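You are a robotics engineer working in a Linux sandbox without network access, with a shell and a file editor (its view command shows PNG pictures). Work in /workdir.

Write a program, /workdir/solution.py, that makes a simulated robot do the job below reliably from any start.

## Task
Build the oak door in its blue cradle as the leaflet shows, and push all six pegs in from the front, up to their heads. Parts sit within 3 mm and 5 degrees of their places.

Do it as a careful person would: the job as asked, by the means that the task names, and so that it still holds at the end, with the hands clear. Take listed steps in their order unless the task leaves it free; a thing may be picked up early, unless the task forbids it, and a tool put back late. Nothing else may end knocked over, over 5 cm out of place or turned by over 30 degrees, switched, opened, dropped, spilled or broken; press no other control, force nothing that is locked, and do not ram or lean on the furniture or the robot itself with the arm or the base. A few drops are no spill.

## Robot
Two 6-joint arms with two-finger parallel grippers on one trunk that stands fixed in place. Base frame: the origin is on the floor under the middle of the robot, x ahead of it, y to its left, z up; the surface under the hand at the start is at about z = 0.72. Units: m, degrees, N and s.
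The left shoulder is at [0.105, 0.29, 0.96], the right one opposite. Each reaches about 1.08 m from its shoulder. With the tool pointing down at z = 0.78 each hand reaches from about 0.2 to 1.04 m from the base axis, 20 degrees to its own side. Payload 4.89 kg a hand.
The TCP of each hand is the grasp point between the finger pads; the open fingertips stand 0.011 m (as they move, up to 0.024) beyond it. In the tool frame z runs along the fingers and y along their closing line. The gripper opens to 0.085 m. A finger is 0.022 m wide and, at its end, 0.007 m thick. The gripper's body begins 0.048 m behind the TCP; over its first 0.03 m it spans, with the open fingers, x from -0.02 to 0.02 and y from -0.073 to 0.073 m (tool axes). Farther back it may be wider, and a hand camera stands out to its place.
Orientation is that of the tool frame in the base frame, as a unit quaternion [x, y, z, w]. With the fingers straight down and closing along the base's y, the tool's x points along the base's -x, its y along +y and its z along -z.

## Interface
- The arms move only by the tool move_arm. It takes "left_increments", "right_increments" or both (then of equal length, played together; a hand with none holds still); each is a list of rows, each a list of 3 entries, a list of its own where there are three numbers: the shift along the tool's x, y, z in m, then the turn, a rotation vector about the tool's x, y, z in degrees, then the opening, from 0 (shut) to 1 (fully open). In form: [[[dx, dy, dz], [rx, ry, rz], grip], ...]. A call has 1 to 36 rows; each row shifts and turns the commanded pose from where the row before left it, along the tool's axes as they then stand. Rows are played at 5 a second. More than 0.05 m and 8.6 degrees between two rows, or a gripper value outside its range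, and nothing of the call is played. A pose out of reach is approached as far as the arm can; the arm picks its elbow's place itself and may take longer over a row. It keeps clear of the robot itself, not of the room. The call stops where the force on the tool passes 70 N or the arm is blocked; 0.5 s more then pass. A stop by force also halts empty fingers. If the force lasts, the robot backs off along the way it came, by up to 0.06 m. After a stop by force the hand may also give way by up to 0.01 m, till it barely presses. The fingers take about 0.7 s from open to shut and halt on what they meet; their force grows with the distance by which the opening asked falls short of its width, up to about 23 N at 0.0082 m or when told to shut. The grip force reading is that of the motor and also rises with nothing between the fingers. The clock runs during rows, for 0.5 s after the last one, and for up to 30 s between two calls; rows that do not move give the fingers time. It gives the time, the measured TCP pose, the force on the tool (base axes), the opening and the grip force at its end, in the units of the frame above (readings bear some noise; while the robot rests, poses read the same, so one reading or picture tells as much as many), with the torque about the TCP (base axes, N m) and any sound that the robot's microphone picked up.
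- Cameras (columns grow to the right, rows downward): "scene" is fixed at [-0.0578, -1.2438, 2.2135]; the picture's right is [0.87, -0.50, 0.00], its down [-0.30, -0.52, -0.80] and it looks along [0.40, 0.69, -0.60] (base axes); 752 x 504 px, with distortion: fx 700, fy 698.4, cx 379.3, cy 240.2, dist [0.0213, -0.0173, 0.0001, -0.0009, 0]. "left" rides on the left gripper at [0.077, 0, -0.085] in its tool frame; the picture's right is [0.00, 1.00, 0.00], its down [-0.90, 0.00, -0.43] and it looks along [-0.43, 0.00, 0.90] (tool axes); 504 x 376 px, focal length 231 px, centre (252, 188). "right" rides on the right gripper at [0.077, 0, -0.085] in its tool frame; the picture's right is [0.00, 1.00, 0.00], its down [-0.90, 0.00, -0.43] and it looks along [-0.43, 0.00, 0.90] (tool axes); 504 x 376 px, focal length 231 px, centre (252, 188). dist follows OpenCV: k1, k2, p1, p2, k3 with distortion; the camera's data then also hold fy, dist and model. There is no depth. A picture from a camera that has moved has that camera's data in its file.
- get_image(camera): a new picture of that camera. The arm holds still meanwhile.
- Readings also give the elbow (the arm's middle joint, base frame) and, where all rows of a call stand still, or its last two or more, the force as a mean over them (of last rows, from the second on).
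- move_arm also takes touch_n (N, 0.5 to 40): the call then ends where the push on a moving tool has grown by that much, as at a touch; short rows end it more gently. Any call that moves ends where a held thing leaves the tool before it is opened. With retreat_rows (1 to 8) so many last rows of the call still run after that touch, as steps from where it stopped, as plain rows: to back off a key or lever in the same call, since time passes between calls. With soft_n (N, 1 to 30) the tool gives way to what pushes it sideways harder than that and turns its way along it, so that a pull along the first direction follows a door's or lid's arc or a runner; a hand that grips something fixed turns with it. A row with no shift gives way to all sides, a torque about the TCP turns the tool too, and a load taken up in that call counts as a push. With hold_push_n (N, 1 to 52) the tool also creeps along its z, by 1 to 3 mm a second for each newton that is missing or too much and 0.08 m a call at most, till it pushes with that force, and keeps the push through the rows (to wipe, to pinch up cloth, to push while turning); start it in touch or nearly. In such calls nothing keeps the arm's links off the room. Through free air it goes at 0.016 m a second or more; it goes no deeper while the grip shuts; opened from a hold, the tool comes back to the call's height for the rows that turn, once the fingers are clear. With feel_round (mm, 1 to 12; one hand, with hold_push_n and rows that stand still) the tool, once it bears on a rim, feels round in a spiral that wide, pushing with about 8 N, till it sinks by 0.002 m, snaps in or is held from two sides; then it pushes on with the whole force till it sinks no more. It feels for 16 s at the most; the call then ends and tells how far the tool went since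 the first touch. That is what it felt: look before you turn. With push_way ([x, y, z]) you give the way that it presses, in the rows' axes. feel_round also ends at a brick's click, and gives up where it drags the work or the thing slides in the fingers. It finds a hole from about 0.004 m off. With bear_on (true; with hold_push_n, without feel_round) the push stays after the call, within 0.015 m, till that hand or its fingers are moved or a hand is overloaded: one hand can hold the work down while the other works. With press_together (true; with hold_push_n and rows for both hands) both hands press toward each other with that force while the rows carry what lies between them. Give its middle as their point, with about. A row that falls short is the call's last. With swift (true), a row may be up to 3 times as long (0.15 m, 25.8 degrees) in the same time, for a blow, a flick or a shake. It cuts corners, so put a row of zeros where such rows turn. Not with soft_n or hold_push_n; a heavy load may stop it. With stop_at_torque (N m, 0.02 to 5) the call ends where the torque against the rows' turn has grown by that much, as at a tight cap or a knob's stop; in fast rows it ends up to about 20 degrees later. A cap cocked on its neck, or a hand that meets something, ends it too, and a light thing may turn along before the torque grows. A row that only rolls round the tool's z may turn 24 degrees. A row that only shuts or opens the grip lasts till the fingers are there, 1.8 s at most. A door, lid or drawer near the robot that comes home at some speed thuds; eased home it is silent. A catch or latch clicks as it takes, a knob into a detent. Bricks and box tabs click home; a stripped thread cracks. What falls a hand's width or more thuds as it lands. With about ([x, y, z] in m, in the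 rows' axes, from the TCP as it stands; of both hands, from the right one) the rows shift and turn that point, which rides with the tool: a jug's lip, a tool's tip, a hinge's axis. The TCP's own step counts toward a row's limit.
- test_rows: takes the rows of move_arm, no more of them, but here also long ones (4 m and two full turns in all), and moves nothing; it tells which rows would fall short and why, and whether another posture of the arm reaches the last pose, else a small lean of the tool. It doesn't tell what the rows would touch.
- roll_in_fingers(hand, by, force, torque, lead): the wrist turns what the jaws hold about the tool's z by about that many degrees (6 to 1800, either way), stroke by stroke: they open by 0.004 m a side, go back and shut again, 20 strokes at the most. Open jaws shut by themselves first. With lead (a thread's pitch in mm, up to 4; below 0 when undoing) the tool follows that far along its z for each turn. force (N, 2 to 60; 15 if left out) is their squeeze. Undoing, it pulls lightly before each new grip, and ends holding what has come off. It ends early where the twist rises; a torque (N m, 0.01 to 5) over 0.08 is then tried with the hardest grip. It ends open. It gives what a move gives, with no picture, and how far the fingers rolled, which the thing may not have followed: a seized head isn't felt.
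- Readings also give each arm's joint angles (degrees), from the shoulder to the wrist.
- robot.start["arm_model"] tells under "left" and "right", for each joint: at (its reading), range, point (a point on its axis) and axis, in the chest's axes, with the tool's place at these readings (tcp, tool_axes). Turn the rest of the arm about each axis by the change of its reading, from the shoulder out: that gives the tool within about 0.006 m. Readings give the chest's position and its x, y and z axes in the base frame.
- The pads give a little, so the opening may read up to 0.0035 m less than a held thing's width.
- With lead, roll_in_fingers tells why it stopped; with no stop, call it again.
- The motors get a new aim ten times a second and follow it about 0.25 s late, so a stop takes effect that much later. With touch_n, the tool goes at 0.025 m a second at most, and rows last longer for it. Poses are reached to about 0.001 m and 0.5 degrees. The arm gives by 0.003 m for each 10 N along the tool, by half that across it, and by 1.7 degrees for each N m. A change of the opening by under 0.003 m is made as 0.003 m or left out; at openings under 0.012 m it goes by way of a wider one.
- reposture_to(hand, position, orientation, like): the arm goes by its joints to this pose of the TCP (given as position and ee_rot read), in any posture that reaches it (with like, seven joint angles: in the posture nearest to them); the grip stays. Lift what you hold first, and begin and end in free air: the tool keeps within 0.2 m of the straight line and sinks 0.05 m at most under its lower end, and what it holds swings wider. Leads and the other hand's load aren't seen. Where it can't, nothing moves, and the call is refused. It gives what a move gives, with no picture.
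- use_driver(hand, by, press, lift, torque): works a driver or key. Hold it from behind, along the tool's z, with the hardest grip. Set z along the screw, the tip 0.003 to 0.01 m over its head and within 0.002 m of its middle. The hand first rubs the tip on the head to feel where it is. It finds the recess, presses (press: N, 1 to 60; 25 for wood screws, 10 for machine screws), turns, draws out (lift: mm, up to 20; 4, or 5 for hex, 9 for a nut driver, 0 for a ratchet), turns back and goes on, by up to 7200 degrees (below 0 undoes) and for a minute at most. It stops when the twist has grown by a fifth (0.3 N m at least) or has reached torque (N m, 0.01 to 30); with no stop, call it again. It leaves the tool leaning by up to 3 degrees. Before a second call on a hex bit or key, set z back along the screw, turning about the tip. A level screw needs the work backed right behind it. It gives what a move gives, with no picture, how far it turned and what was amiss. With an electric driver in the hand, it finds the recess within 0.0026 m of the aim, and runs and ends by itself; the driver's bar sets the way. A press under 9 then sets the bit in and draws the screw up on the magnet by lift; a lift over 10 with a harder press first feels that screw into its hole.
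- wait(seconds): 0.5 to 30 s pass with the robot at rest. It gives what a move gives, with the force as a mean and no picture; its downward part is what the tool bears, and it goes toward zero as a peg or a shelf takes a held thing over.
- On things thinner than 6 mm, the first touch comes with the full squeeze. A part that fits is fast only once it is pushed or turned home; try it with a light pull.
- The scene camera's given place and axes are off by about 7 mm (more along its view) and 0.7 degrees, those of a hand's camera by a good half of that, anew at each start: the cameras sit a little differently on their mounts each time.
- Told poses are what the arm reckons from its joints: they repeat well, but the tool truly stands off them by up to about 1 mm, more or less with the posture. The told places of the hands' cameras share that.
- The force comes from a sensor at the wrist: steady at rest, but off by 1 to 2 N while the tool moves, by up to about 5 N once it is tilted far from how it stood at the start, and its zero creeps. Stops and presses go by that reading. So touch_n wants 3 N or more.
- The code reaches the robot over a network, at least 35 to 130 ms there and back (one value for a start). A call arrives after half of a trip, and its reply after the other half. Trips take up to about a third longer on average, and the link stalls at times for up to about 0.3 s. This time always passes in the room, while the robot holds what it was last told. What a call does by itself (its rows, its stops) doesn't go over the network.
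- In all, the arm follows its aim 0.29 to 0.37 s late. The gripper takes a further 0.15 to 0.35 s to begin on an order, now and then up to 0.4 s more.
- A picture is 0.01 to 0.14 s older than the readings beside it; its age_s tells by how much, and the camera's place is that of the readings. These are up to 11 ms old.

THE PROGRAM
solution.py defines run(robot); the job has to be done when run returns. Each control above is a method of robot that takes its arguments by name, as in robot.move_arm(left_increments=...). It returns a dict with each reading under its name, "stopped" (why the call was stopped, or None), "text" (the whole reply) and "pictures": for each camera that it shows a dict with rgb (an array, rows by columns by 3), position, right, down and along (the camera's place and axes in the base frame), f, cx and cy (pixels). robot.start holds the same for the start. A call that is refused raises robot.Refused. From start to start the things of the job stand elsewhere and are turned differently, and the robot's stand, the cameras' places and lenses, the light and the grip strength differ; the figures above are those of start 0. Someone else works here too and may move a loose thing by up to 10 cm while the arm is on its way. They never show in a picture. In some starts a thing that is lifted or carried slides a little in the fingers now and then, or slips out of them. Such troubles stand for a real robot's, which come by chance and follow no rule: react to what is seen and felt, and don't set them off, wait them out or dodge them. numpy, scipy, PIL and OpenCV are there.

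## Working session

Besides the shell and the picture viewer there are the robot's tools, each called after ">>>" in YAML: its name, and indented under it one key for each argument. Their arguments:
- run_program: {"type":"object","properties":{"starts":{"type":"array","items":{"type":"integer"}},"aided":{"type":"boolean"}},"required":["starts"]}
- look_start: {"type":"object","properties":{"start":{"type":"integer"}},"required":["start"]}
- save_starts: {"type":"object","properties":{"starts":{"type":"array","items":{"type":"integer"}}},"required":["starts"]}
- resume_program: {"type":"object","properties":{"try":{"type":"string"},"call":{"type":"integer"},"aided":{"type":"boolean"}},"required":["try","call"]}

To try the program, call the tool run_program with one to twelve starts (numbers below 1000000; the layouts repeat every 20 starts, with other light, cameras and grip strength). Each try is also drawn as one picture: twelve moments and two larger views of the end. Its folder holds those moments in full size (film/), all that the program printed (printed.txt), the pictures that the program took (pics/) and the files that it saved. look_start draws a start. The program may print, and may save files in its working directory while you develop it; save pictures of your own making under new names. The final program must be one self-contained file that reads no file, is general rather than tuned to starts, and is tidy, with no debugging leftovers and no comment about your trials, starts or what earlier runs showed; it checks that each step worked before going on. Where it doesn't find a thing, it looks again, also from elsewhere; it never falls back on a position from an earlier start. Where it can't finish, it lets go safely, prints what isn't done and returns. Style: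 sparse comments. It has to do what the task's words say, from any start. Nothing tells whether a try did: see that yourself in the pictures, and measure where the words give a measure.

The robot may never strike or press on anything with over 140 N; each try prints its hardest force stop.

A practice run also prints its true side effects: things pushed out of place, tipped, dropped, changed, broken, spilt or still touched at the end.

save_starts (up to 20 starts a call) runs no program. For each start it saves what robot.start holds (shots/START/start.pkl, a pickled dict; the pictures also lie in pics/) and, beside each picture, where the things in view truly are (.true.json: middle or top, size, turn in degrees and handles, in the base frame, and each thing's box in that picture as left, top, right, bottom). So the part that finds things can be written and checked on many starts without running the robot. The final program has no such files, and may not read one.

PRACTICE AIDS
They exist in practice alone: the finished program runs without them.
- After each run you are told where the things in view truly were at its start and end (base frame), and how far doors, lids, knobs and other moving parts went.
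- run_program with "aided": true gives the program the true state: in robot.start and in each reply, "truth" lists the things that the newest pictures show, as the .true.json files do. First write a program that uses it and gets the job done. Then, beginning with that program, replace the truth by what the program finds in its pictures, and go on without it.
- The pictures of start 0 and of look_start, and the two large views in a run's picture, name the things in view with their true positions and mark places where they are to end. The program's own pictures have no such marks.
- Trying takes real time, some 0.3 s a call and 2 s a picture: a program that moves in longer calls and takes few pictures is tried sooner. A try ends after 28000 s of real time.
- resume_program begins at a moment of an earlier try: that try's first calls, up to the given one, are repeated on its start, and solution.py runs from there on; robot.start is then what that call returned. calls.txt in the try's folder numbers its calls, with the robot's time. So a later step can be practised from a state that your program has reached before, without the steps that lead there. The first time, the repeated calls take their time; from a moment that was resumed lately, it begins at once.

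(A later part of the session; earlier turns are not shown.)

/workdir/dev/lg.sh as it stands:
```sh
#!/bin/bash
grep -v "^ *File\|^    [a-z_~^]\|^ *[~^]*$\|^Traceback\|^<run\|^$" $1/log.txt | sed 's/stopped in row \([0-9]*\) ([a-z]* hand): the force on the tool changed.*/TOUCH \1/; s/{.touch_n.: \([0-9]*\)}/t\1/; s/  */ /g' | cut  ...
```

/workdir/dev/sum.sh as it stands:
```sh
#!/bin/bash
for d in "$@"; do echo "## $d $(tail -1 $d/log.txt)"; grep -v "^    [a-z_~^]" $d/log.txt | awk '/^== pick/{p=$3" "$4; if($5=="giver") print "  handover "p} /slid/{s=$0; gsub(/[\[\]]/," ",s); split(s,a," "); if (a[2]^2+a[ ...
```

```bash
cd /workdir; bash dev/sum.sh runs/023_start24 | head -70; sh dev/lg.sh runs/023_start24 | grep -n "==\|INSERT\|CHECK\|TROUBLE\|slid\|lost\|HUNT" | head -70 | cut -c1-160
```

```text
## runs/023_start24 done real 2821s call 937
 [] HUNT panel True tour 1 [ -0. -79. 158.] up [0.01 0. 1. ] sup 0.44 agree 0.18
 [] HUNT peg True tour 1 [-60. 156. 5.] up [-0.08 0.06 -1. ] sup 0.65 agree 0.47
 [] HUNT peg False tour 1 [ -9. 158. 78.] up [0. 0. 1.] sup 0.38 agree -0.34
 [] HUNT peg False tour 1 [-8. -0. 78.] up [0. 0. 1.] sup 0.24 agree -0.34
 [] HUNT peg False tour 2 [ -9. 158. 78.] up [0. 0. 1.] sup 0.36 agree -0.34
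 [] HUNT peg False tour 2 [-8. -0. 78.] up [0. 0. 1.] sup 0.23 agree -0.34
 [peg right] !! TROUBLE no hand can take a part for the upper left peg
 [peg right] HUNT panel False tour 5 [ 0. -79. 160.] up [0. 0. 1.] sup 0.39 agree 0.22
 [peg right] HUNT peg False tour 5 [ -890. 149. -2721.] up [0. 0. 1.] sup 0.00 agree -10.00
 [peg right] HUNT peg False tour 5 [ -890. 149. -2721.] up [0. 0. 1.] sup 0.00 agree -10.00
 [peg right] HUNT panel False tour 6 [ 0. -79. 160.] up [0. 0. 1.] sup 0.40 agree 0.20
 [peg right] HUNT peg False tour 6 [ -890. 149. -2721.] up [0. 0. 1.] sup 0.00 agree -10.00
 [peg right] HUNT peg False tour 6 [ -890. 149. -2721.] up [0. 0. 1.] sup 0.00 agree -10.00
 [peg right] !! TROUBLE no hand can take a part for the right panel
 [peg right] HUNT panel False tour 7 [ -890. 149. -2721.] up [0. 0. 1.] sup 0.00 agree -10.00
 [peg right] HUNT peg False tour 7 [ -890. 149. -2721.] up [0. 0. 1.] sup 0.00 agree -10.00
 [peg right] HUNT peg False tour 7 [ -890. 149. -2721.] up [0. 0. 1.] sup 0.00 agree -10.00
 [peg right] HUNT panel False tour 8 [ -890. 149. -2721.] up [0. 0. 1.] sup 0.00 agree -10.00
 [peg right] HUNT peg False tour 8 [ -890. 149. -2721.] up [0. 0. 1.] sup 0.00 agree -10.00
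 [peg right] HUNT peg False tour 8 [ -890. 149. -2721.] up [0. 0. 1.] sup 0.00 agree -10.00
 [peg right] !! TROUBLE no hand can take a part for the right panel
 [peg right] HUNT panel False tour 9 [ -890. 149. -2721.] up [0. 0. 1.] sup 0.00 agree -10.00
 [peg right] HUNT peg False tour 9 [ -890. 149. -2721.] up [0. 0. 1.] sup 0.00 agree -10.00
 [peg right] HUNT peg False tour 9 [ -890. 149. -2721.] up [0. 0. 1.] sup 0.00 agree -10.00
 [peg right] HUNT panel False tour 10 [ -890. 149. -2721.] up [0. 0. 1.] sup 0.00 agree -10.00
 [peg right] HUNT peg False tour 10 [ -890. 149. -2721.] up [0. 0. 1.] sup 0.00 agree -10.00
 [peg right] HUNT peg False tour 10 [ -890. 149. -2721.] up [0. 0. 1.] sup 0.00 agree -10.00
 [peg right] !! TROUBLE no hand can take a part for the right panel
 [peg right] HUNT panel False tour 11 [ -890. 149. -2721.] up [0. 0. 1.] sup 0.00 agree -10.00
 [peg right] HUNT peg False tour 11 [ -890. 149. -2721.] up [0. 0. 1.] sup 0.00 agree -10.00
 [peg right] HUNT peg False tour 11 [ -890. 149. -2721.] up [0. 0. 1.] sup 0.00 agree -10.00
 [peg right] HUNT panel False tour 12 [ -890. 149. -2721.] up [0. 0. 1.] sup 0.00 agree -10.00
 [peg right] HUNT peg False tour 12 [ -890. 149. -2721.] up [0. 0. 1.] sup 0.00 agree -10.00
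 [peg right] HUNT peg False tour 12 [ -890. 149. -2721.] up [0. 0. 1.] sup 0.00 agree -10.00
 [peg right] !! TROUBLE no hand can take a part for the right panel
 [peg right] HUNT panel False tour 13 [ -890. 149. -2721.] up [0. 0. 1.] sup 0.00 agree -10.00
 [peg right] HUNT peg False tour 13 [ -890. 149. -2721.] up [0. 0. 1.] sup 0.00 agree -10.00
 [peg right] HUNT peg False tour 13 [ -890. 149. -2721.] up [0. 0. 1.] sup 0.00 agree -10.00
 [peg right] HUNT panel False tour 14 [ -890. 149. -2721.] up [0. 0. 1.] sup 0.00 agree -10.00
 [peg right] HUNT peg False tour 14 [ -890. 149. -2721.] up [0. 0. 1.] sup 0.00 agree -10.00
 [peg right] HUNT peg False tour 14 [ -890. 149. -2721.] up [0. 0. 1.] sup 0.00 agree -10.00
 [peg right] !! TROUBLE no hand can take a part for the right panel
 [peg right] HUNT panel False tour 15 [ -890. 149. -2721.] up [0. 0. 1.] sup 0.00 agree -10.00
 [peg right] HUNT peg False tour 15 [ -890. 149. -2721.] up [0. 0. 1.] sup 0.00 agree -10.00
 [peg right] HUNT peg False tour 15 [ -890. 149. -2721.] up [0. 0. 1.] sup 0.00 agree -10.00
 [peg right] HUNT panel False tour 16 [ -890. 149. -2721.] up [0. 0. 1.] sup 0.00 agree -10.00
 [peg right] HUNT peg False tour 16 [ -890. 149. -2721.] up [0. 0. 1.] sup 0.00 agree -10.00
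 [peg right] HUNT peg False tour 16 [ -890. 149. -2721.] up [0. 0. 1.] sup 0.00 agree -10.00
 [peg right] !! TROUBLE no hand can take a part for the right panel
 [peg right] HUNT panel False tour 17 [ -890. 149. -2721.] up [0. 0. 1.] sup 0.00 agree -10.00
 [peg right] HUNT peg False tour 17 [ -890. 149. -2721.] up [0. 0. 1.] sup 0.00 agree -10.00
 [peg right] HUNT peg False tour 17 [ -890. 149. -2721.] up [0. 0. 1.] sup 0.00 agree -10.00
 [peg right] HUNT panel False tour 18 [ -890. 149. -2721.] up [0. 0. 1.] sup 0.00 agree -10.00
 [peg right] HUNT peg False tour 18 [ -890. 149. -2721.] up [0. 0. 1.] sup 0.00 agree -10.00
 [peg right] HUNT peg False tour 18 [ -890. 149. -2721.] up [0. 0. 1.] sup 0.00 agree -10.00
 [peg right] !! TROUBLE no hand can take a part for the right panel
 [peg right] HUNT panel False tour 19 [ -890. 149. -2721.] up [0. 0. 1.] sup 0.00 agree -10.00
 [peg right] HUNT peg False tour 19 [ -890. 149. -2721.] up [0. 0. 1.] sup 0.00 agree -10.00
 [peg right] HUNT peg False tour 19 [ -890. 149. -2721.] up [0. 0. 1.] sup 0.00 agree -10.00
 [peg right] HUNT panel False tour 20 [ -890. 149. -2721.] up [0. 0. 1.] sup 0.00 agree -10.00
 [peg right] HUNT peg False tour 20 [ -890. 149. -2721.] up [0. 0. 1.] sup 0.00 agree -10.00
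 [peg right] HUNT peg False tour 20 [ -890. 149. -2721.] up [0. 0. 1.] sup 0.00 agree -10.00
 [peg right] !! TROUBLE no hand can take a part for the right panel
 placed 3
1:== take_stock real 202s
17: HUNT panel True tour 1 [ -0. -79. 158.] up [0.01 0. 1. ] sup 0.44 agree 0.18
18: HUNT peg True tour 1 [-60. 156. 5.] up [-0.08 0.06 -1. ] sup 0.65 agree 0.47
19: HUNT peg False tour 1 [ -9. 158. 78.] up [0. 0. 1.] sup 0.38 agree -0.34
20: HUNT peg False tour 1 [-8. -0. 78.] up [0. 0. 1.] sup 0.24 agree -0.34
33: HUNT peg False tour 2 [ -9. 158. 78.] up [0. 0. 1.] sup 0.36 agree -0.34
34: HUNT peg False tour 2 [-8. -0. 78.] up [0. 0. 1.] sup 0.23 agree -0.34
48:== pick peg right cost 2.5 w10 z [ 0.5 0. -0.87] cam [-0.87 -0. -0.5 ] real 490s
55:== place lower left peg right z [ 0.44 -0. -0.9 ] cam [-0.9 0. -0.44]
58: slid [-0. -0.5 1.4] views 1
66: INSERT lower left peg ok goal [ -8.6 157.5 78.3] part [ -6.2 157.7 78.3]
70: CHECK lower left peg ok [ 0.8 -0.1 -0.2 -0. -0. 0. ]
71:== pick peg right cost 2.5 w10 z [ 0.5 -0. -0.87] cam [-0.87 -0. -0.5 ] real 510s
79:== place lower centre peg right z [ 0.44 -0. -0.9 ] cam [-0.9 0. -0.44]
82: slid [-0. 0. 2.8] views 1
92: INSERT lower centre peg ok goal [-8.6 -0.2 78.1] part [-7.7 -0.1 78.6]
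96: CHECK lower centre peg ok [ 0.5 -0.3 -0.3 -0. -0. -0. ]
97:== pick peg right cost 2.5 w10 z [ 0.5 -0. -0.87] cam [-0.87 -0. -0.5 ] real 531s
104:== place lower right peg right z [ 0.44 -0. -0.9 ] cam [-0.9 0. -0.44]
107: slid [-1. 0. 1.4] views 1
115: INSERT lower right peg ok goal [ -8.2 -157.6 78.3] part [ -6.7 -157.7 78.5]
119: CHECK lower right peg ok [ 0.5 -0.1 0. 0. -0. 0. ]
120:== free_up real 552s
122:!! TROUBLE no hand can take a part for the upper left peg
123:== take_stock real 552s
139: HUNT panel False tour 5 [ 0. -79. 160.] up [0. 0. 1.] sup 0.39 agree 0.22
140: HUNT peg False tour 5 [ -890. 149. -2721.] up [0. 0. 1.] sup 0.00 agree -10.00
141: HUNT peg False tour 5 [ -890. 149. -2721.] up [0. 0. 1.] sup 0.00 agree -10.00
154: HUNT panel False tour 6 [ 0. -79. 160.] up [0. 0. 1.] sup 0.40 agree 0.20
155: HUNT peg False tour 6 [ -890. 149. -2721.] up [0. 0. 1.] sup 0.00 agree -10.00
156: HUNT peg False tour 6 [ -890. 149. -2721.] up [0. 0. 1.] sup 0.00 agree -10.00
157:!! TROUBLE no hand can take a part for the right panel
158:== take_stock real 820s
173: HUNT panel False tour 7 [ -890. 149. -2721.] up [0. 0. 1.] sup 0.00 agree -10.00
174: HUNT peg False tour 7 [ -890. 149. -2721.] up [0. 0. 1.] sup 0.00 agree -10.00
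175: HUNT peg False tour 7 [ -890. 149. -2721.] up [0. 0. 1.] sup 0.00 agree -10.00
188: HUNT panel False tour 8 [ -890. 149. -2721.] up [0. 0. 1.] sup 0.00 agree -10.00
189: HUNT peg False tour 8 [ -890. 149. -2721.] up [0. 0. 1.] sup 0.00 agree -10.00
190: HUNT peg False tour 8 [ -890. 149. -2721.] up [0. 0. 1.] sup 0.00 agree -10.00
191:!! TROUBLE no hand can take a part for the right panel
192:== take_stock real 1111s
207: HUNT panel False tour 9 [ -890. 149. -2721.] up [0. 0. 1.] sup 0.00 agree -10.00
208: HUNT peg False tour 9 [ -890. 149. -2721.] up [0. 0. 1.] sup 0.00 agree -10.00
209: HUNT peg False tour 9 [ -890. 149. -2721.] up [0. 0. 1.] sup 0.00 agree -10.00
222: HUNT panel False tour 10 [ -890. 149. -2721.] up [0. 0. 1.] sup 0.00 agree -10.00
223: HUNT peg False tour 10 [ -890. 149. -2721.] up [0. 0. 1.] sup 0.00 agree -10.00
224: HUNT peg False tour 10 [ -890. 149. -2721.] up [0. 0. 1.] sup 0.00 agree -10.00
225:!! TROUBLE no hand can take a part for the right panel
226:== take_stock real 1399s
241: HUNT panel False tour 11 [ -890. 149. -2721.] up [0. 0. 1.] sup 0.00 agree -10.00
242: HUNT peg False tour 11 [ -890. 149. -2721.] up [0. 0. 1.] sup 0.00 agree -10.00
243: HUNT peg False tour 11 [ -890. 149. -2721.] up [0. 0. 1.] sup 0.00 agree -10.00
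256: HUNT panel False tour 12 [ -890. 149. -2721.] up [0. 0. 1.] sup 0.00 agree -10.00
257: HUNT peg False tour 12 [ -890. 149. -2721.] up [0. 0. 1.] sup 0.00 agree -10.00
258: HUNT peg False tour 12 [ -890. 149. -2721.] up [0. 0. 1.] sup 0.00 agree -10.00
259:!! TROUBLE no hand can take a part for the right panel
260:== take_stock real 1680s
275: HUNT panel False tour 13 [ -890. 149. -2721.] up [0. 0. 1.] sup 0.00 agree -10.00
276: HUNT peg False tour 13 [ -890. 149. -2721.] up [0. 0. 1.] sup 0.00 agree -10.00
277: HUNT peg False tour 13 [ -890. 149. -2721.] up [0. 0. 1.] sup 0.00 agree -10.00
290: HUNT panel False tour 14 [ -890. 149. -2721.] up [0. 0. 1.] sup 0.00 agree -10.00
291: HUNT peg False tour 14 [ -890. 149. -2721.] up [0. 0. 1.] sup 0.00 agree -10.00
292: HUNT peg False tour 14 [ -890. 149. -2721.] up [0. 0. 1.] sup 0.00 agree -10.00
293:!! TROUBLE no hand can take a part for the right panel
294:== take_stock real 1972s
309: HUNT panel False tour 15 [ -890. 149. -2721.] up [0. 0. 1.] sup 0.00 agree -10.00
310: HUNT peg False tour 15 [ -890. 149. -2721.] up [0. 0. 1.] sup 0.00 agree -10.00
311: HUNT peg False tour 15 [ -890. 149. -2721.] up [0. 0. 1.] sup 0.00 agree -10.00
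324: HUNT panel False tour 16 [ -890. 149. -2721.] up [0. 0. 1.] sup 0.00 agree -10.00
325: HUNT peg False tour 16 [ -890. 149. -2721.] up [0. 0. 1.] sup 0.00 agree -10.00
```

```bash
cd /workdir && wc -l src/*.py && cat src/a_shapes.py src/b_arm.py
```

```text
  242 src/a_shapes.py
  175 src/b_arm.py
  208 src/c_vision.py
  131 src/d_hand.py
  212 src/e_find.py
  140 src/f_steps.py
  171 src/g_bench.py
  511 src/h_job.py
 1790 total
"""Builds the oak door in its cradle. Lengths are in mm and angles in degrees."""
import itertools
from collections import namedtuple
from contextlib import suppress
from functools import cached_property, lru_cache

import cv2
import numpy as np
from scipy.linalg import block_diag
from scipy.ndimage import gaussian_filter1d
from scipy.sparse.csgraph import dijkstra
from scipy.spatial import ConvexHull
from scipy.spatial.distance import cdist
from scipy.spatial.transform import Rotation

X, Y, Z = np.eye(3)
inv = np.linalg.inv
norm = np.linalg.norm


class Trouble(Exception):
    """A step did not work out."""


# ---------------------------------------------------------------- geometry

def shift(*v):
    T = np.eye(4)
    T[:3, 3] = np.ravel(v)
    return T


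def turn(axis, angle=1.0):
    T = np.eye(4)
    T[:3, :3] = Rotation.from_rotvec(np.multiply(axis, angle), degrees=True).as_matrix()
    return T


def frame(origin, x, y, z):
    T = shift(origin)
    T[:3, :3] = Rotation.from_matrix(np.c_[x, y, z]).as_matrix()
    return T


def twist(v):
    """The pose for a shift and a rotation vector, or for each row of them."""
    v = np.asarray(v, float)
    T = np.tile(np.eye(4), v.shape[:-1] + (1, 1))
    T[..., :3, :3], T[..., :3, 3] = Rotation.from_rotvec(v[..., 3:], degrees=True).as_matrix(), v[..., :3]
    return T


def untwist(T):
    return np.r_[T[:3, 3], Rotation.from_matrix(T[:3, :3]).as_rotvec(degrees=True)]


def between(A, B, share):
    return A @ twist(untwist(inv(A) @ B) * share)


def apply(T, points):
    return np.asarray(points) @ T[..., :3, :3].swapaxes(-1, -2) + (T[:3, 3] if T.ndim == 2 else T[:, None, :3, 3])


def span(v):
    return (-v, v) if np.isscalar(v) else sorted(v)


def box(x, y, z, chamfer=0):
    lo, hi = np.transpose([span(x), span(y), span(z)])
    signs = np.array(list(itertools.product((-1, 1), repeat=3)))
    cuts = chamfer * (1 - np.eye(3)) if chamfer else [0]
    return np.vstack([(lo + hi) / 2 + signs * ((hi - lo) / 2 - cut) for cut in cuts])


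def ring(x, y, z, radius, sides=10):
    a = np.linspace(0, 2 * np.pi, sides + 1)
    radius = radius / np.cos(np.pi / sides)
    return np.c_[np.full(sides + 1, x), y + radius * np.cos(a), z + radius * np.sin(a)]


class Shape:
    """A union of convex solids, with its edges cut into short pieces for fitting to pictures."""

    def __init__(self, solids, lines=(), bounds=None, piece=8, edged=None, profile=()):
        hulls = [ConvexHull(s) for s in solids]
        planes = [np.unique(h.equations.round(6), axis=0) for h in hulls]
        self.planes = np.array([np.resize(p, (max(map(len, planes)), 4)) for p in planes])
        self.bounds = np.array([[b.min(0), b.max(0)] for b in bounds or solids])
        self.lo, self.hi = self.bounds[:, 0].min(0), self.bounds[:, 1].max(0)
        self.corners = box(*zip(self.lo, self.hi))
        self.crate = np.r_[np.c_[np.eye(3), -self.hi], np.c_[-np.eye(3), self.lo]][None]
        ends = [h.points[np.delete(h.simplices[a], k)]
                for h in hulls[:edged] for a, others in enumerate(h.neighbors) for k, b in enumerate(others)
                if a < b and h.equations[a, :3] @ h.equations[b, :3] < 0.95]
        cut = self.cut([e for e in ends if norm(e[1] - e[0]) > 3.9], piece)
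        if len(cut):
            cut = cut[np.unique(cut[:, 0].round(1), axis=0, return_index=True)[1]]
            cut = cut[self.creased(cut[:, 0], cut[:, 1])]
        drawn = self.cut([line[i:i + 2] for line in lines for i in range(len(line) - 1)], piece)
        rings = [ring(x, 0, 0, radius, 16)[1:] for x, radius in profile]
        turned = self.cut([end for a, b in zip(rings, rings[1:]) for end in zip(a, b)], piece)
        self.points, self.steps = np.concatenate([cut, drawn, turned]).transpose(1, 0, 2)
        # A line along a turned surface shows only where the eye grazes it.
        normals = np.cross(turned[:, 1], np.cross(turned[:, 0], X))
        self.normals = np.r_[np.zeros((len(cut) + len(drawn), 3)), normals / norm(normals, axis=1, keepdims=True)]

    @staticmethod
    def cut(ends, piece):
        out = []
        for a, b in np.array(ends, float):
            n = max(1, round(norm(b - a) / piece))
            out += [(a + (b - a) * (i + 0.5) / n, (b - a) / n) for i in range(n)]
        return np.reshape(out, (-1, 2, 3))

    def creased(self, points, steps):
        u = np.cross(steps, (0.53, 0.31, 0.79))
        v = np.cross(steps, u)
        u, v = (0.3 * w / norm(w, axis=1, keepdims=True) for w in (u, v))
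        filled = sum(self.holds(points + np.cos(a) * u + np.sin(a) * v) for a in np.arange(24) * np.pi / 12 + 0.05)
        return (filled < 23) & (abs(filled - 12) > 1)

    @cached_property
    def skin(self):
        """Points spread over the faces of the bounds, and their normals scaled by the area that each stands for."""
        points, areas = [], []
        for (lo, hi), axis, side in itertools.product(self.bounds, range(3), SIDES):
            counts = np.where(np.eye(3)[axis], 1, np.clip((hi - lo) // 9, 2, 8)).astype(int)
            shares = (np.indices(counts).reshape(3, -1).T + 0.5) / counts
            shares[:, axis] = side > 0
            normal = side * np.eye(3)[axis]
            for point in lo + shares * (hi - lo):
                if not ((self.bounds[:, 0] < point + normal) & (point + normal < self.bounds[:, 1])).all(1).any():
                    points.append(point)
                    areas.append(normal * np.delete((hi - lo) / counts, axis).prod())
        return np.array(points), np.array(areas)

    @cached_property
    def dots(self):
        """Points all through the bounds, close enough together to tell whether something touches them."""
        axes = [[np.linspace(a, b, int((b - a) // 10) + 2) for a, b in zip(lo, hi)] for lo, hi in self.bounds]
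        return np.vstack([list(itertools.product(*each)) for each in axes])

    def holds(self, points):
        return ((self.planes[..., :3] @ points.T + self.planes[..., 3:]).max(1) < 1e-3).any(0).astype(int)

    def hides(self, eye, points):
        hit = np.ones(len(points), bool)
        for planes in (self.crate, self.planes):
            start = (planes[..., :3] @ eye + planes[..., 3] + 0.1)[..., None]
            rate = planes[..., :3] @ (points[hit] - eye).T
            inward = rate < -1e-9
            t = -start / np.where(inward, rate, np.maximum(rate, 1e-9))
            hit[hit] = (np.where(inward, t, 0).max(1).clip(0) < np.where(inward, 1, t).min(1).clip(None, 1)).any(0)
        return hit


class Body:
    def __init__(self, shape, pose):
        self.shape, self.pose = shape, pose

    def corners(self):
        return apply(self.pose, self.shape.corners)


def hidden(eye, points, bodies):
    hit = np.zeros(len(points), bool)
    for body in bodies:
        into = inv(body.pose)
        hit[~hit] = body.shape.hides(apply(into, eye), apply(into, points[~hit]))
    return hit


# ---------------------------------------------------------------- the kit
# In every part's frame x runs through the door, y along it and z up; a peg points along x.

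PITCH = 157.5
JOINTS = (PITCH, 0, -PITCH)
SIDES = (-1, 1)
PLATE_FRONT = -44.7


def cradle_shape():
    solids = [box(44.7, 214.7, (0, 11.6))]
    for s in SIDES:
        solids += [box(30, (58 * s, 102 * s), (11.6, 50)), box(20, (181 * s, 200 * s), (8, 68), 3)]
        solids += [box((11.4 * t, 30 * t), (58 * s, 102 * s), (47, 84), 3) for t in SIDES]
    return Shape(solids)


def stile_shape():
    solids = [box(4.3, 180, (-22.5, -9))]
    for s in SIDES:
        solids += [box((4.3 * s, 11 * s), 180, 22.5), box(4.3, (14.4 * s, (PITCH - 14.4) * s), (-9, 14.5)),
                   box(4.3, ((PITCH + 14.4) * s, 180 * s), (-9, 14.5))]
    return Shape(solids, [ring(11 * s, y, 5.5, 3.9) for s in SIDES for y in JOINTS], [box(11, 180, 22.5)])


def rail_shape(grooves):
    solids = [box(4.3, (-14, 14 if grooves == 2 else 22.5), 65)]
    for s in SIDES:
        solids += [box((4.3 * s, 11 * s), 22.5, 65),
                   np.vstack([box(4, 14, (65 * s, 91 * s)), box(2, 11.2, (91 * s, 95 * s))])]
    holes = [ring(4 * s, 0, 82 * t, 4.5) for s in SIDES for t in SIDES]
    return Shape(solids, holes, [box(11, 22.5, 65), box(4, 14, 95)])


def peg_shape():
    profile = [(-2.5, 3.6), (12.5, 3.6), (19.5, 2.1)]
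    shaft = np.vstack([ring(x, 0, 0, radius - 0.3, 8) for x, radius in profile])
    return Shape([box((-19.5, -2.5), 5, 5), shaft], [ring(19.5, 0, 0, 2, 6)], piece=4, edged=1, profile=profile)


CRADLE = cradle_shape()
STILE = stile_shape()
END_RAIL = rail_shape(1)
CENTRE_RAIL = rail_shape(2)
PANEL = Shape([box(3.8, 63, 72.5, 2.2), box(7, 41, 52.5, 3.1)])
PEG = peg_shape()
PEG_HEAD = Shape([box((-19.5, -2.5), 5, 5)], piece=5)
PLATE = Shape([box(45, 215, (0, 14))])

# What holds a part before it is picked, in that part's frame.
RAIL_RACK = Shape([box((4.5 * s, 20 * s), 38, (-103, -65)) for s in SIDES], edged=0)
PANEL_RACK = Shape([box((4.5 * s, 14 * s), 72, (-78, -55)) for s in SIDES], edged=0)
PEG_BLOCK = Shape([box((-2.5, 22), 20, (-33, 12))], edged=0)

TABLE = Shape([box(900, 900, (-100, 0))], edged=0)
LEAFLET = Shape([box((x, 500), (-900, 60), (0, z)) for x, z in ((85, 80), (110, 160), (145, 290))], edged=0)
UNSEEN = Shape([box(900, 900, (0, 215))], edged=0)

QUARTER_TURNS = twist(np.c_[np.zeros((24, 3)), Rotation.create_group("O").as_rotvec(degrees=True)])
HALF_TURNS = [turn(axis, 180) for axis in (X, Y, Z)]
SYMMETRY = {STILE: [np.eye(4), HALF_TURNS[2]], END_RAIL: [np.eye(4), HALF_TURNS[1]],
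            CENTRE_RAIL: [np.eye(4)] + HALF_TURNS, PANEL: [np.eye(4)] + HALF_TURNS,
            PEG: [turn(X, a) for a in (0, 90, 180, 270)]}

# The mouths of holes and grooves, each with the way from its middle to its rim.
GROOVES = [[((0, 22.5 * s, z), 7.6 * X) for z in range(-50, 51, 20)] for s in SIDES]
HOLLOWS = {END_RAIL: GROOVES[0], CENTRE_RAIL: GROOVES[0] + GROOVES[1],
           STILE: [((11 * s, y, 5.5), 9 * Y) for s in SIDES for y in JOINTS]
           + [((0, y, 22.5), 7.6 * X) for y in range(-150, 151, 60)]}


# ---------------------------------------------------------------- arm model and path planning

UPPER, FORE, OFFSET, WRIST, TOOL = 425, 392, 134, 100, 242
LIMITS = np.array([[-165, 165], [-90, 107], [13, 158], [-60, 265], [20, 160], [-171, 171]])
JOINT_WEIGHTS = np.array([1, 1, 1, 0.5, 0.4, 0.25])
OPEN = 85
ROUGH_HAND = np.array([(0, 0, -10, 55), (0, 0, -70, 75), (75, 0, -100, 35), (0, 0, -140, 50), (0, 0, -200, 45)])


def fingertip(width):
    """How far the fingertips stand beyond the TCP."""
    return np.sqrt(57.2 ** 2 - (width / 2 - 5.5) ** 2) - 32.9


@lru_cache(None)
def hand_balls(width):
    """The hand as spheres (x, y, z, radius) in the tool frame, and how many of them are the fingers'."""
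    half, tip = width / 2, fingertip(width)
    balls = []
    for s in SIDES:
        balls += [(x, s * (half + 3.6), tip - z, 3.7) for x in (-7.5, 0, 7.5) for z in np.linspace(3.5, 35, 6)]
        balls += [(x, s * (half + 9), tip - z, 4.5) for x in (-4, 4) for z in np.linspace(10, 35, 4)]
        balls += [(x, s * (half + y), tip - 44, 8) for x in (-11.5, 0, 11.5) for y in (9, 18, 27)]
        for t in np.linspace(0, 1, 5):
            outer = s * ((half + 23) * (1 - t) + (54 + 0.11 * width) * t)
            balls += [(x, outer, tip - 46 - 45 * t, 9) for x in (-10, 0, 10)]
    fingers = len(balls)
    balls += [(x, y, -58, 10) for x in (-10, 0, 10) for y in (-16, 0, 16)]
    balls += [(0, y, -78, 21) for y in (-22, 0, 22)]
    balls += [(27 * np.cos(a), 27 * np.sin(a), -105, 11) for a in np.arange(12) * np.pi / 6]
    balls += [(0, 0, -z, 41) for z in (128, 150, 175, 200)]
    balls += [(83, 0, -97, 22), (58, 0, -112, 10), (44, 0, -118, 10)]
    balls += [(-43, y, -z, 15) for y in (-10, 10) for z in (91, 110)]
    return np.array(balls, float), fingers


def carried_balls(shape, pose):
    """Spheres along the edges of a held part."""
    points = [a + (b - a) * t for lo, hi in shape.bounds for a, b in itertools.combinations(box(*zip(lo, hi)), 2)
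              if np.count_nonzero(a != b) == 1 for t in np.linspace(0, 1, int(norm(b - a) // 25) + 2)]
    points = np.unique(np.round(points, 1), axis=0)
    return np.c_[apply(pose, points), np.zeros(len(points))]


class Chain:
    """Kinematics of one arm; the right one is the left one's mirror image."""

    def __init__(self, side, base):
        self.mirror = np.array([1, 1 if side == "left" else -1, 1])
        self.base = np.asarray(base)

    def joints(self, T):
        """The joint angles for a tool pose, or None beyond the arm's reach or limits."""
        x, z = T[:3, 0] * self.mirror, T[:3, 2] * self.mirror
        w = (T[:3, 3] - self.base) * self.mirror - TOOL * z
        if np.hypot(*w[:2]) < 2 * OFFSET:
            return None
        heading = np.arctan2(w[1], w[0]) + np.arcsin(OFFSET / np.hypot(*w[:2]))
        h = np.array([np.cos(heading), np.sin(heading), 0])
        n = np.cross(h, Z)
        a = np.cross(n, z)
        a /= norm(a) + 1e-12
        u, v = (w - WRIST * a) @ h, (w - WRIST * a) @ Z
        bend = (u * u + v * v - UPPER ** 2 - FORE ** 2) / (2 * UPPER * FORE)
        if abs(bend) > 1:
            return None
        elbow = np.arccos(bend)
        lift = np.arctan2(u, v) - np.arctan2(FORE * np.sin(elbow), UPPER + FORE * bend)
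        q = np.degrees([-heading, lift, elbow, lift + elbow + np.arctan2(a[2], a @ h),
                        np.arccos(np.clip(n @ z, -1, 1)), np.arctan2(np.cross(a, x) @ z, -a @ x)])
        return q if ((q > LIMITS[:, 0]) & (q < LIMITS[:, 1])).all() else None

    def forward(self, qs):
        """Tool poses for rows of joint angles, with the centres and radii of spheres round the links."""
        q = np.radians(np.atleast_2d(qs)).T[..., None]
        sin, cos = np.sin, np.cos
        h = cos(q[0]) * X - sin(q[0]) * Y
        n = np.cross(h, Z)
        elbow = UPPER * (sin(q[1]) * h + cos(q[1]) * Z)
        wrist = elbow + FORE * (sin(q[1] + q[2]) * h + cos(q[1] + q[2]) * Z)
        a = cos(q[3] - q[1] - q[2]) * h + sin(q[3] - q[1] - q[2]) * Z
        z = cos(q[4]) * n + sin(q[4]) * np.cross(a, n)
        x = sin(q[5]) * np.cross(z, a) - cos(q[5]) * a
        knee = wrist + OFFSET * n
        centre = knee + WRIST * a
        links = [(138 * n + t * elbow, 90) for t in np.linspace(0.2, 1, 7)]
        links += [(elbow + t * (wrist - elbow), 60) for t in np.linspace(0, 1, 9)]
        links += [(wrist - 30 * n, 52), (wrist + 50 * n, 48), (knee, 50), (knee - 30 * a, 48), (knee + 50 * a, 46),
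                  (centre, 50), (centre - 25 * z, 48)]
        T = np.tile(np.eye(4), (len(h), 1, 1))
        T[:, :3, 0], T[:, :3, 2] = x * self.mirror, z * self.mirror
        T[:, :3, 1] = np.cross(T[:, :3, 2], T[:, :3, 0])
        T[:, :3, 3] = (centre + TOOL * z) * self.mirror + self.base
        return T, np.stack([p for p, _ in links], 1) * self.mirror + self.base, np.array([r for _, r in links])

    def balls(self, qs, tool_balls):
        T, links, radii = self.forward(qs)
        centres = np.concatenate([apply(T, tool_balls[:, :3]), links], 1)
        return centres.reshape(-1, 3), np.tile(np.r_[tool_balls[:, 3], radii], len(T))


def distances(centres, radii, bodies):
    """The distance from each of some spheres to the nearest of some bodies."""
    least = np.full(len(centres), np.inf)
    for body in bodies:
        local = apply(inv(body.pose), centres)
        for lo, hi in body.shape.bounds:
            out = np.maximum(lo - local, local - hi)
            least = np.minimum(least, np.sqrt((out.clip(0) ** 2).sum(1)) + out.max(1).clip(None, 0))
    return least - radii


def clearance(centres, radii, bodies):
    return distances(centres, radii, bodies).min()


def spacing(shape, poses, bodies):
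    """The least distance from a shape at any of these poses to some bodies."""
    return clearance(apply(np.array(poses), shape.dots).reshape(-1, 3), 0, bodies)


def gaps(some, others):
    """The distance from each of some spheres to the nearest of some others, up to 100."""
    (centres, radii), (other_centres, other_radii) = some, others
    outside = np.maximum(other_centres.min(0) - centres, centres - other_centres.max(0)).max(1)
    near, least = outside < 150 + radii, np.full(len(centres), 100.0)
    least[near] = (cdist(centres[near], other_centres) - other_radii - radii[near, None]).min(1, initial=100)
    return least


def gap(some, others):
    return gaps(some, others).min()


def joint_line(a, b, step):
    return np.linspace(a, b, int(np.ceil(abs((b - a) * JOINT_WEIGHTS).max() / step)) + 1)


def find_path(chain, start, goal, rooms):
    """Joint waypoints to the goal, over and around what is in the way; rooms(qs) are their clearances."""
    first, last = rooms([start, goal])
    needed = np.clip(0.7 * min(first, last) - 1, 0.3, 12)
    if last < needed:
        return None

    def free(a, b):
        line = joint_line(a, b, 0.8)
        least = np.minimum(needed, first - 1 + 2 * abs((line - start) * JOINT_WEIGHTS).max(1))
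        return (rooms(line[::5]) >= least[::5]).all() and (rooms(line) >= least).all()

    if free(start, goal):
        return [start, goal]
    nodes = [start, goal]
    for T in chain.forward([start, goal, (start + goal) / 2])[0]:
        moves = itertools.product((0, -60, -150), (0, -130, 130), (0, 60, 150, 260))
        poses = [shift(move) @ T for move in moves if move[0] or move[2]]
        poses += [shift(25, 0, up) @ T for up in (40, 150)] + [T @ shift(-back * Z) for back in (50, 150)]
        nodes += [q for q in map(chain.joints, poses) if q is not None and rooms([q])[0] >= needed + 2]
    lengths, checked = cdist(nodes * JOINT_WEIGHTS, nodes * JOINT_WEIGHTS, "chebyshev") + 8, set()
    for _ in range(300):
        before, route = dijkstra(lengths, indices=1, return_predecessors=True)[1], [0]
        while before[route[-1]] >= 0:
            route.append(before[route[-1]])
        if route[-1] != 1:
            break
        for i, j in zip(route, route[1:]):
            if (i, j) not in checked and not free(nodes[i], nodes[j]):
                lengths[i, j] = lengths[j, i] = np.inf
                break
            checked.add((i, j))
        else:
            return [nodes[i] for i in route]
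    return None
```

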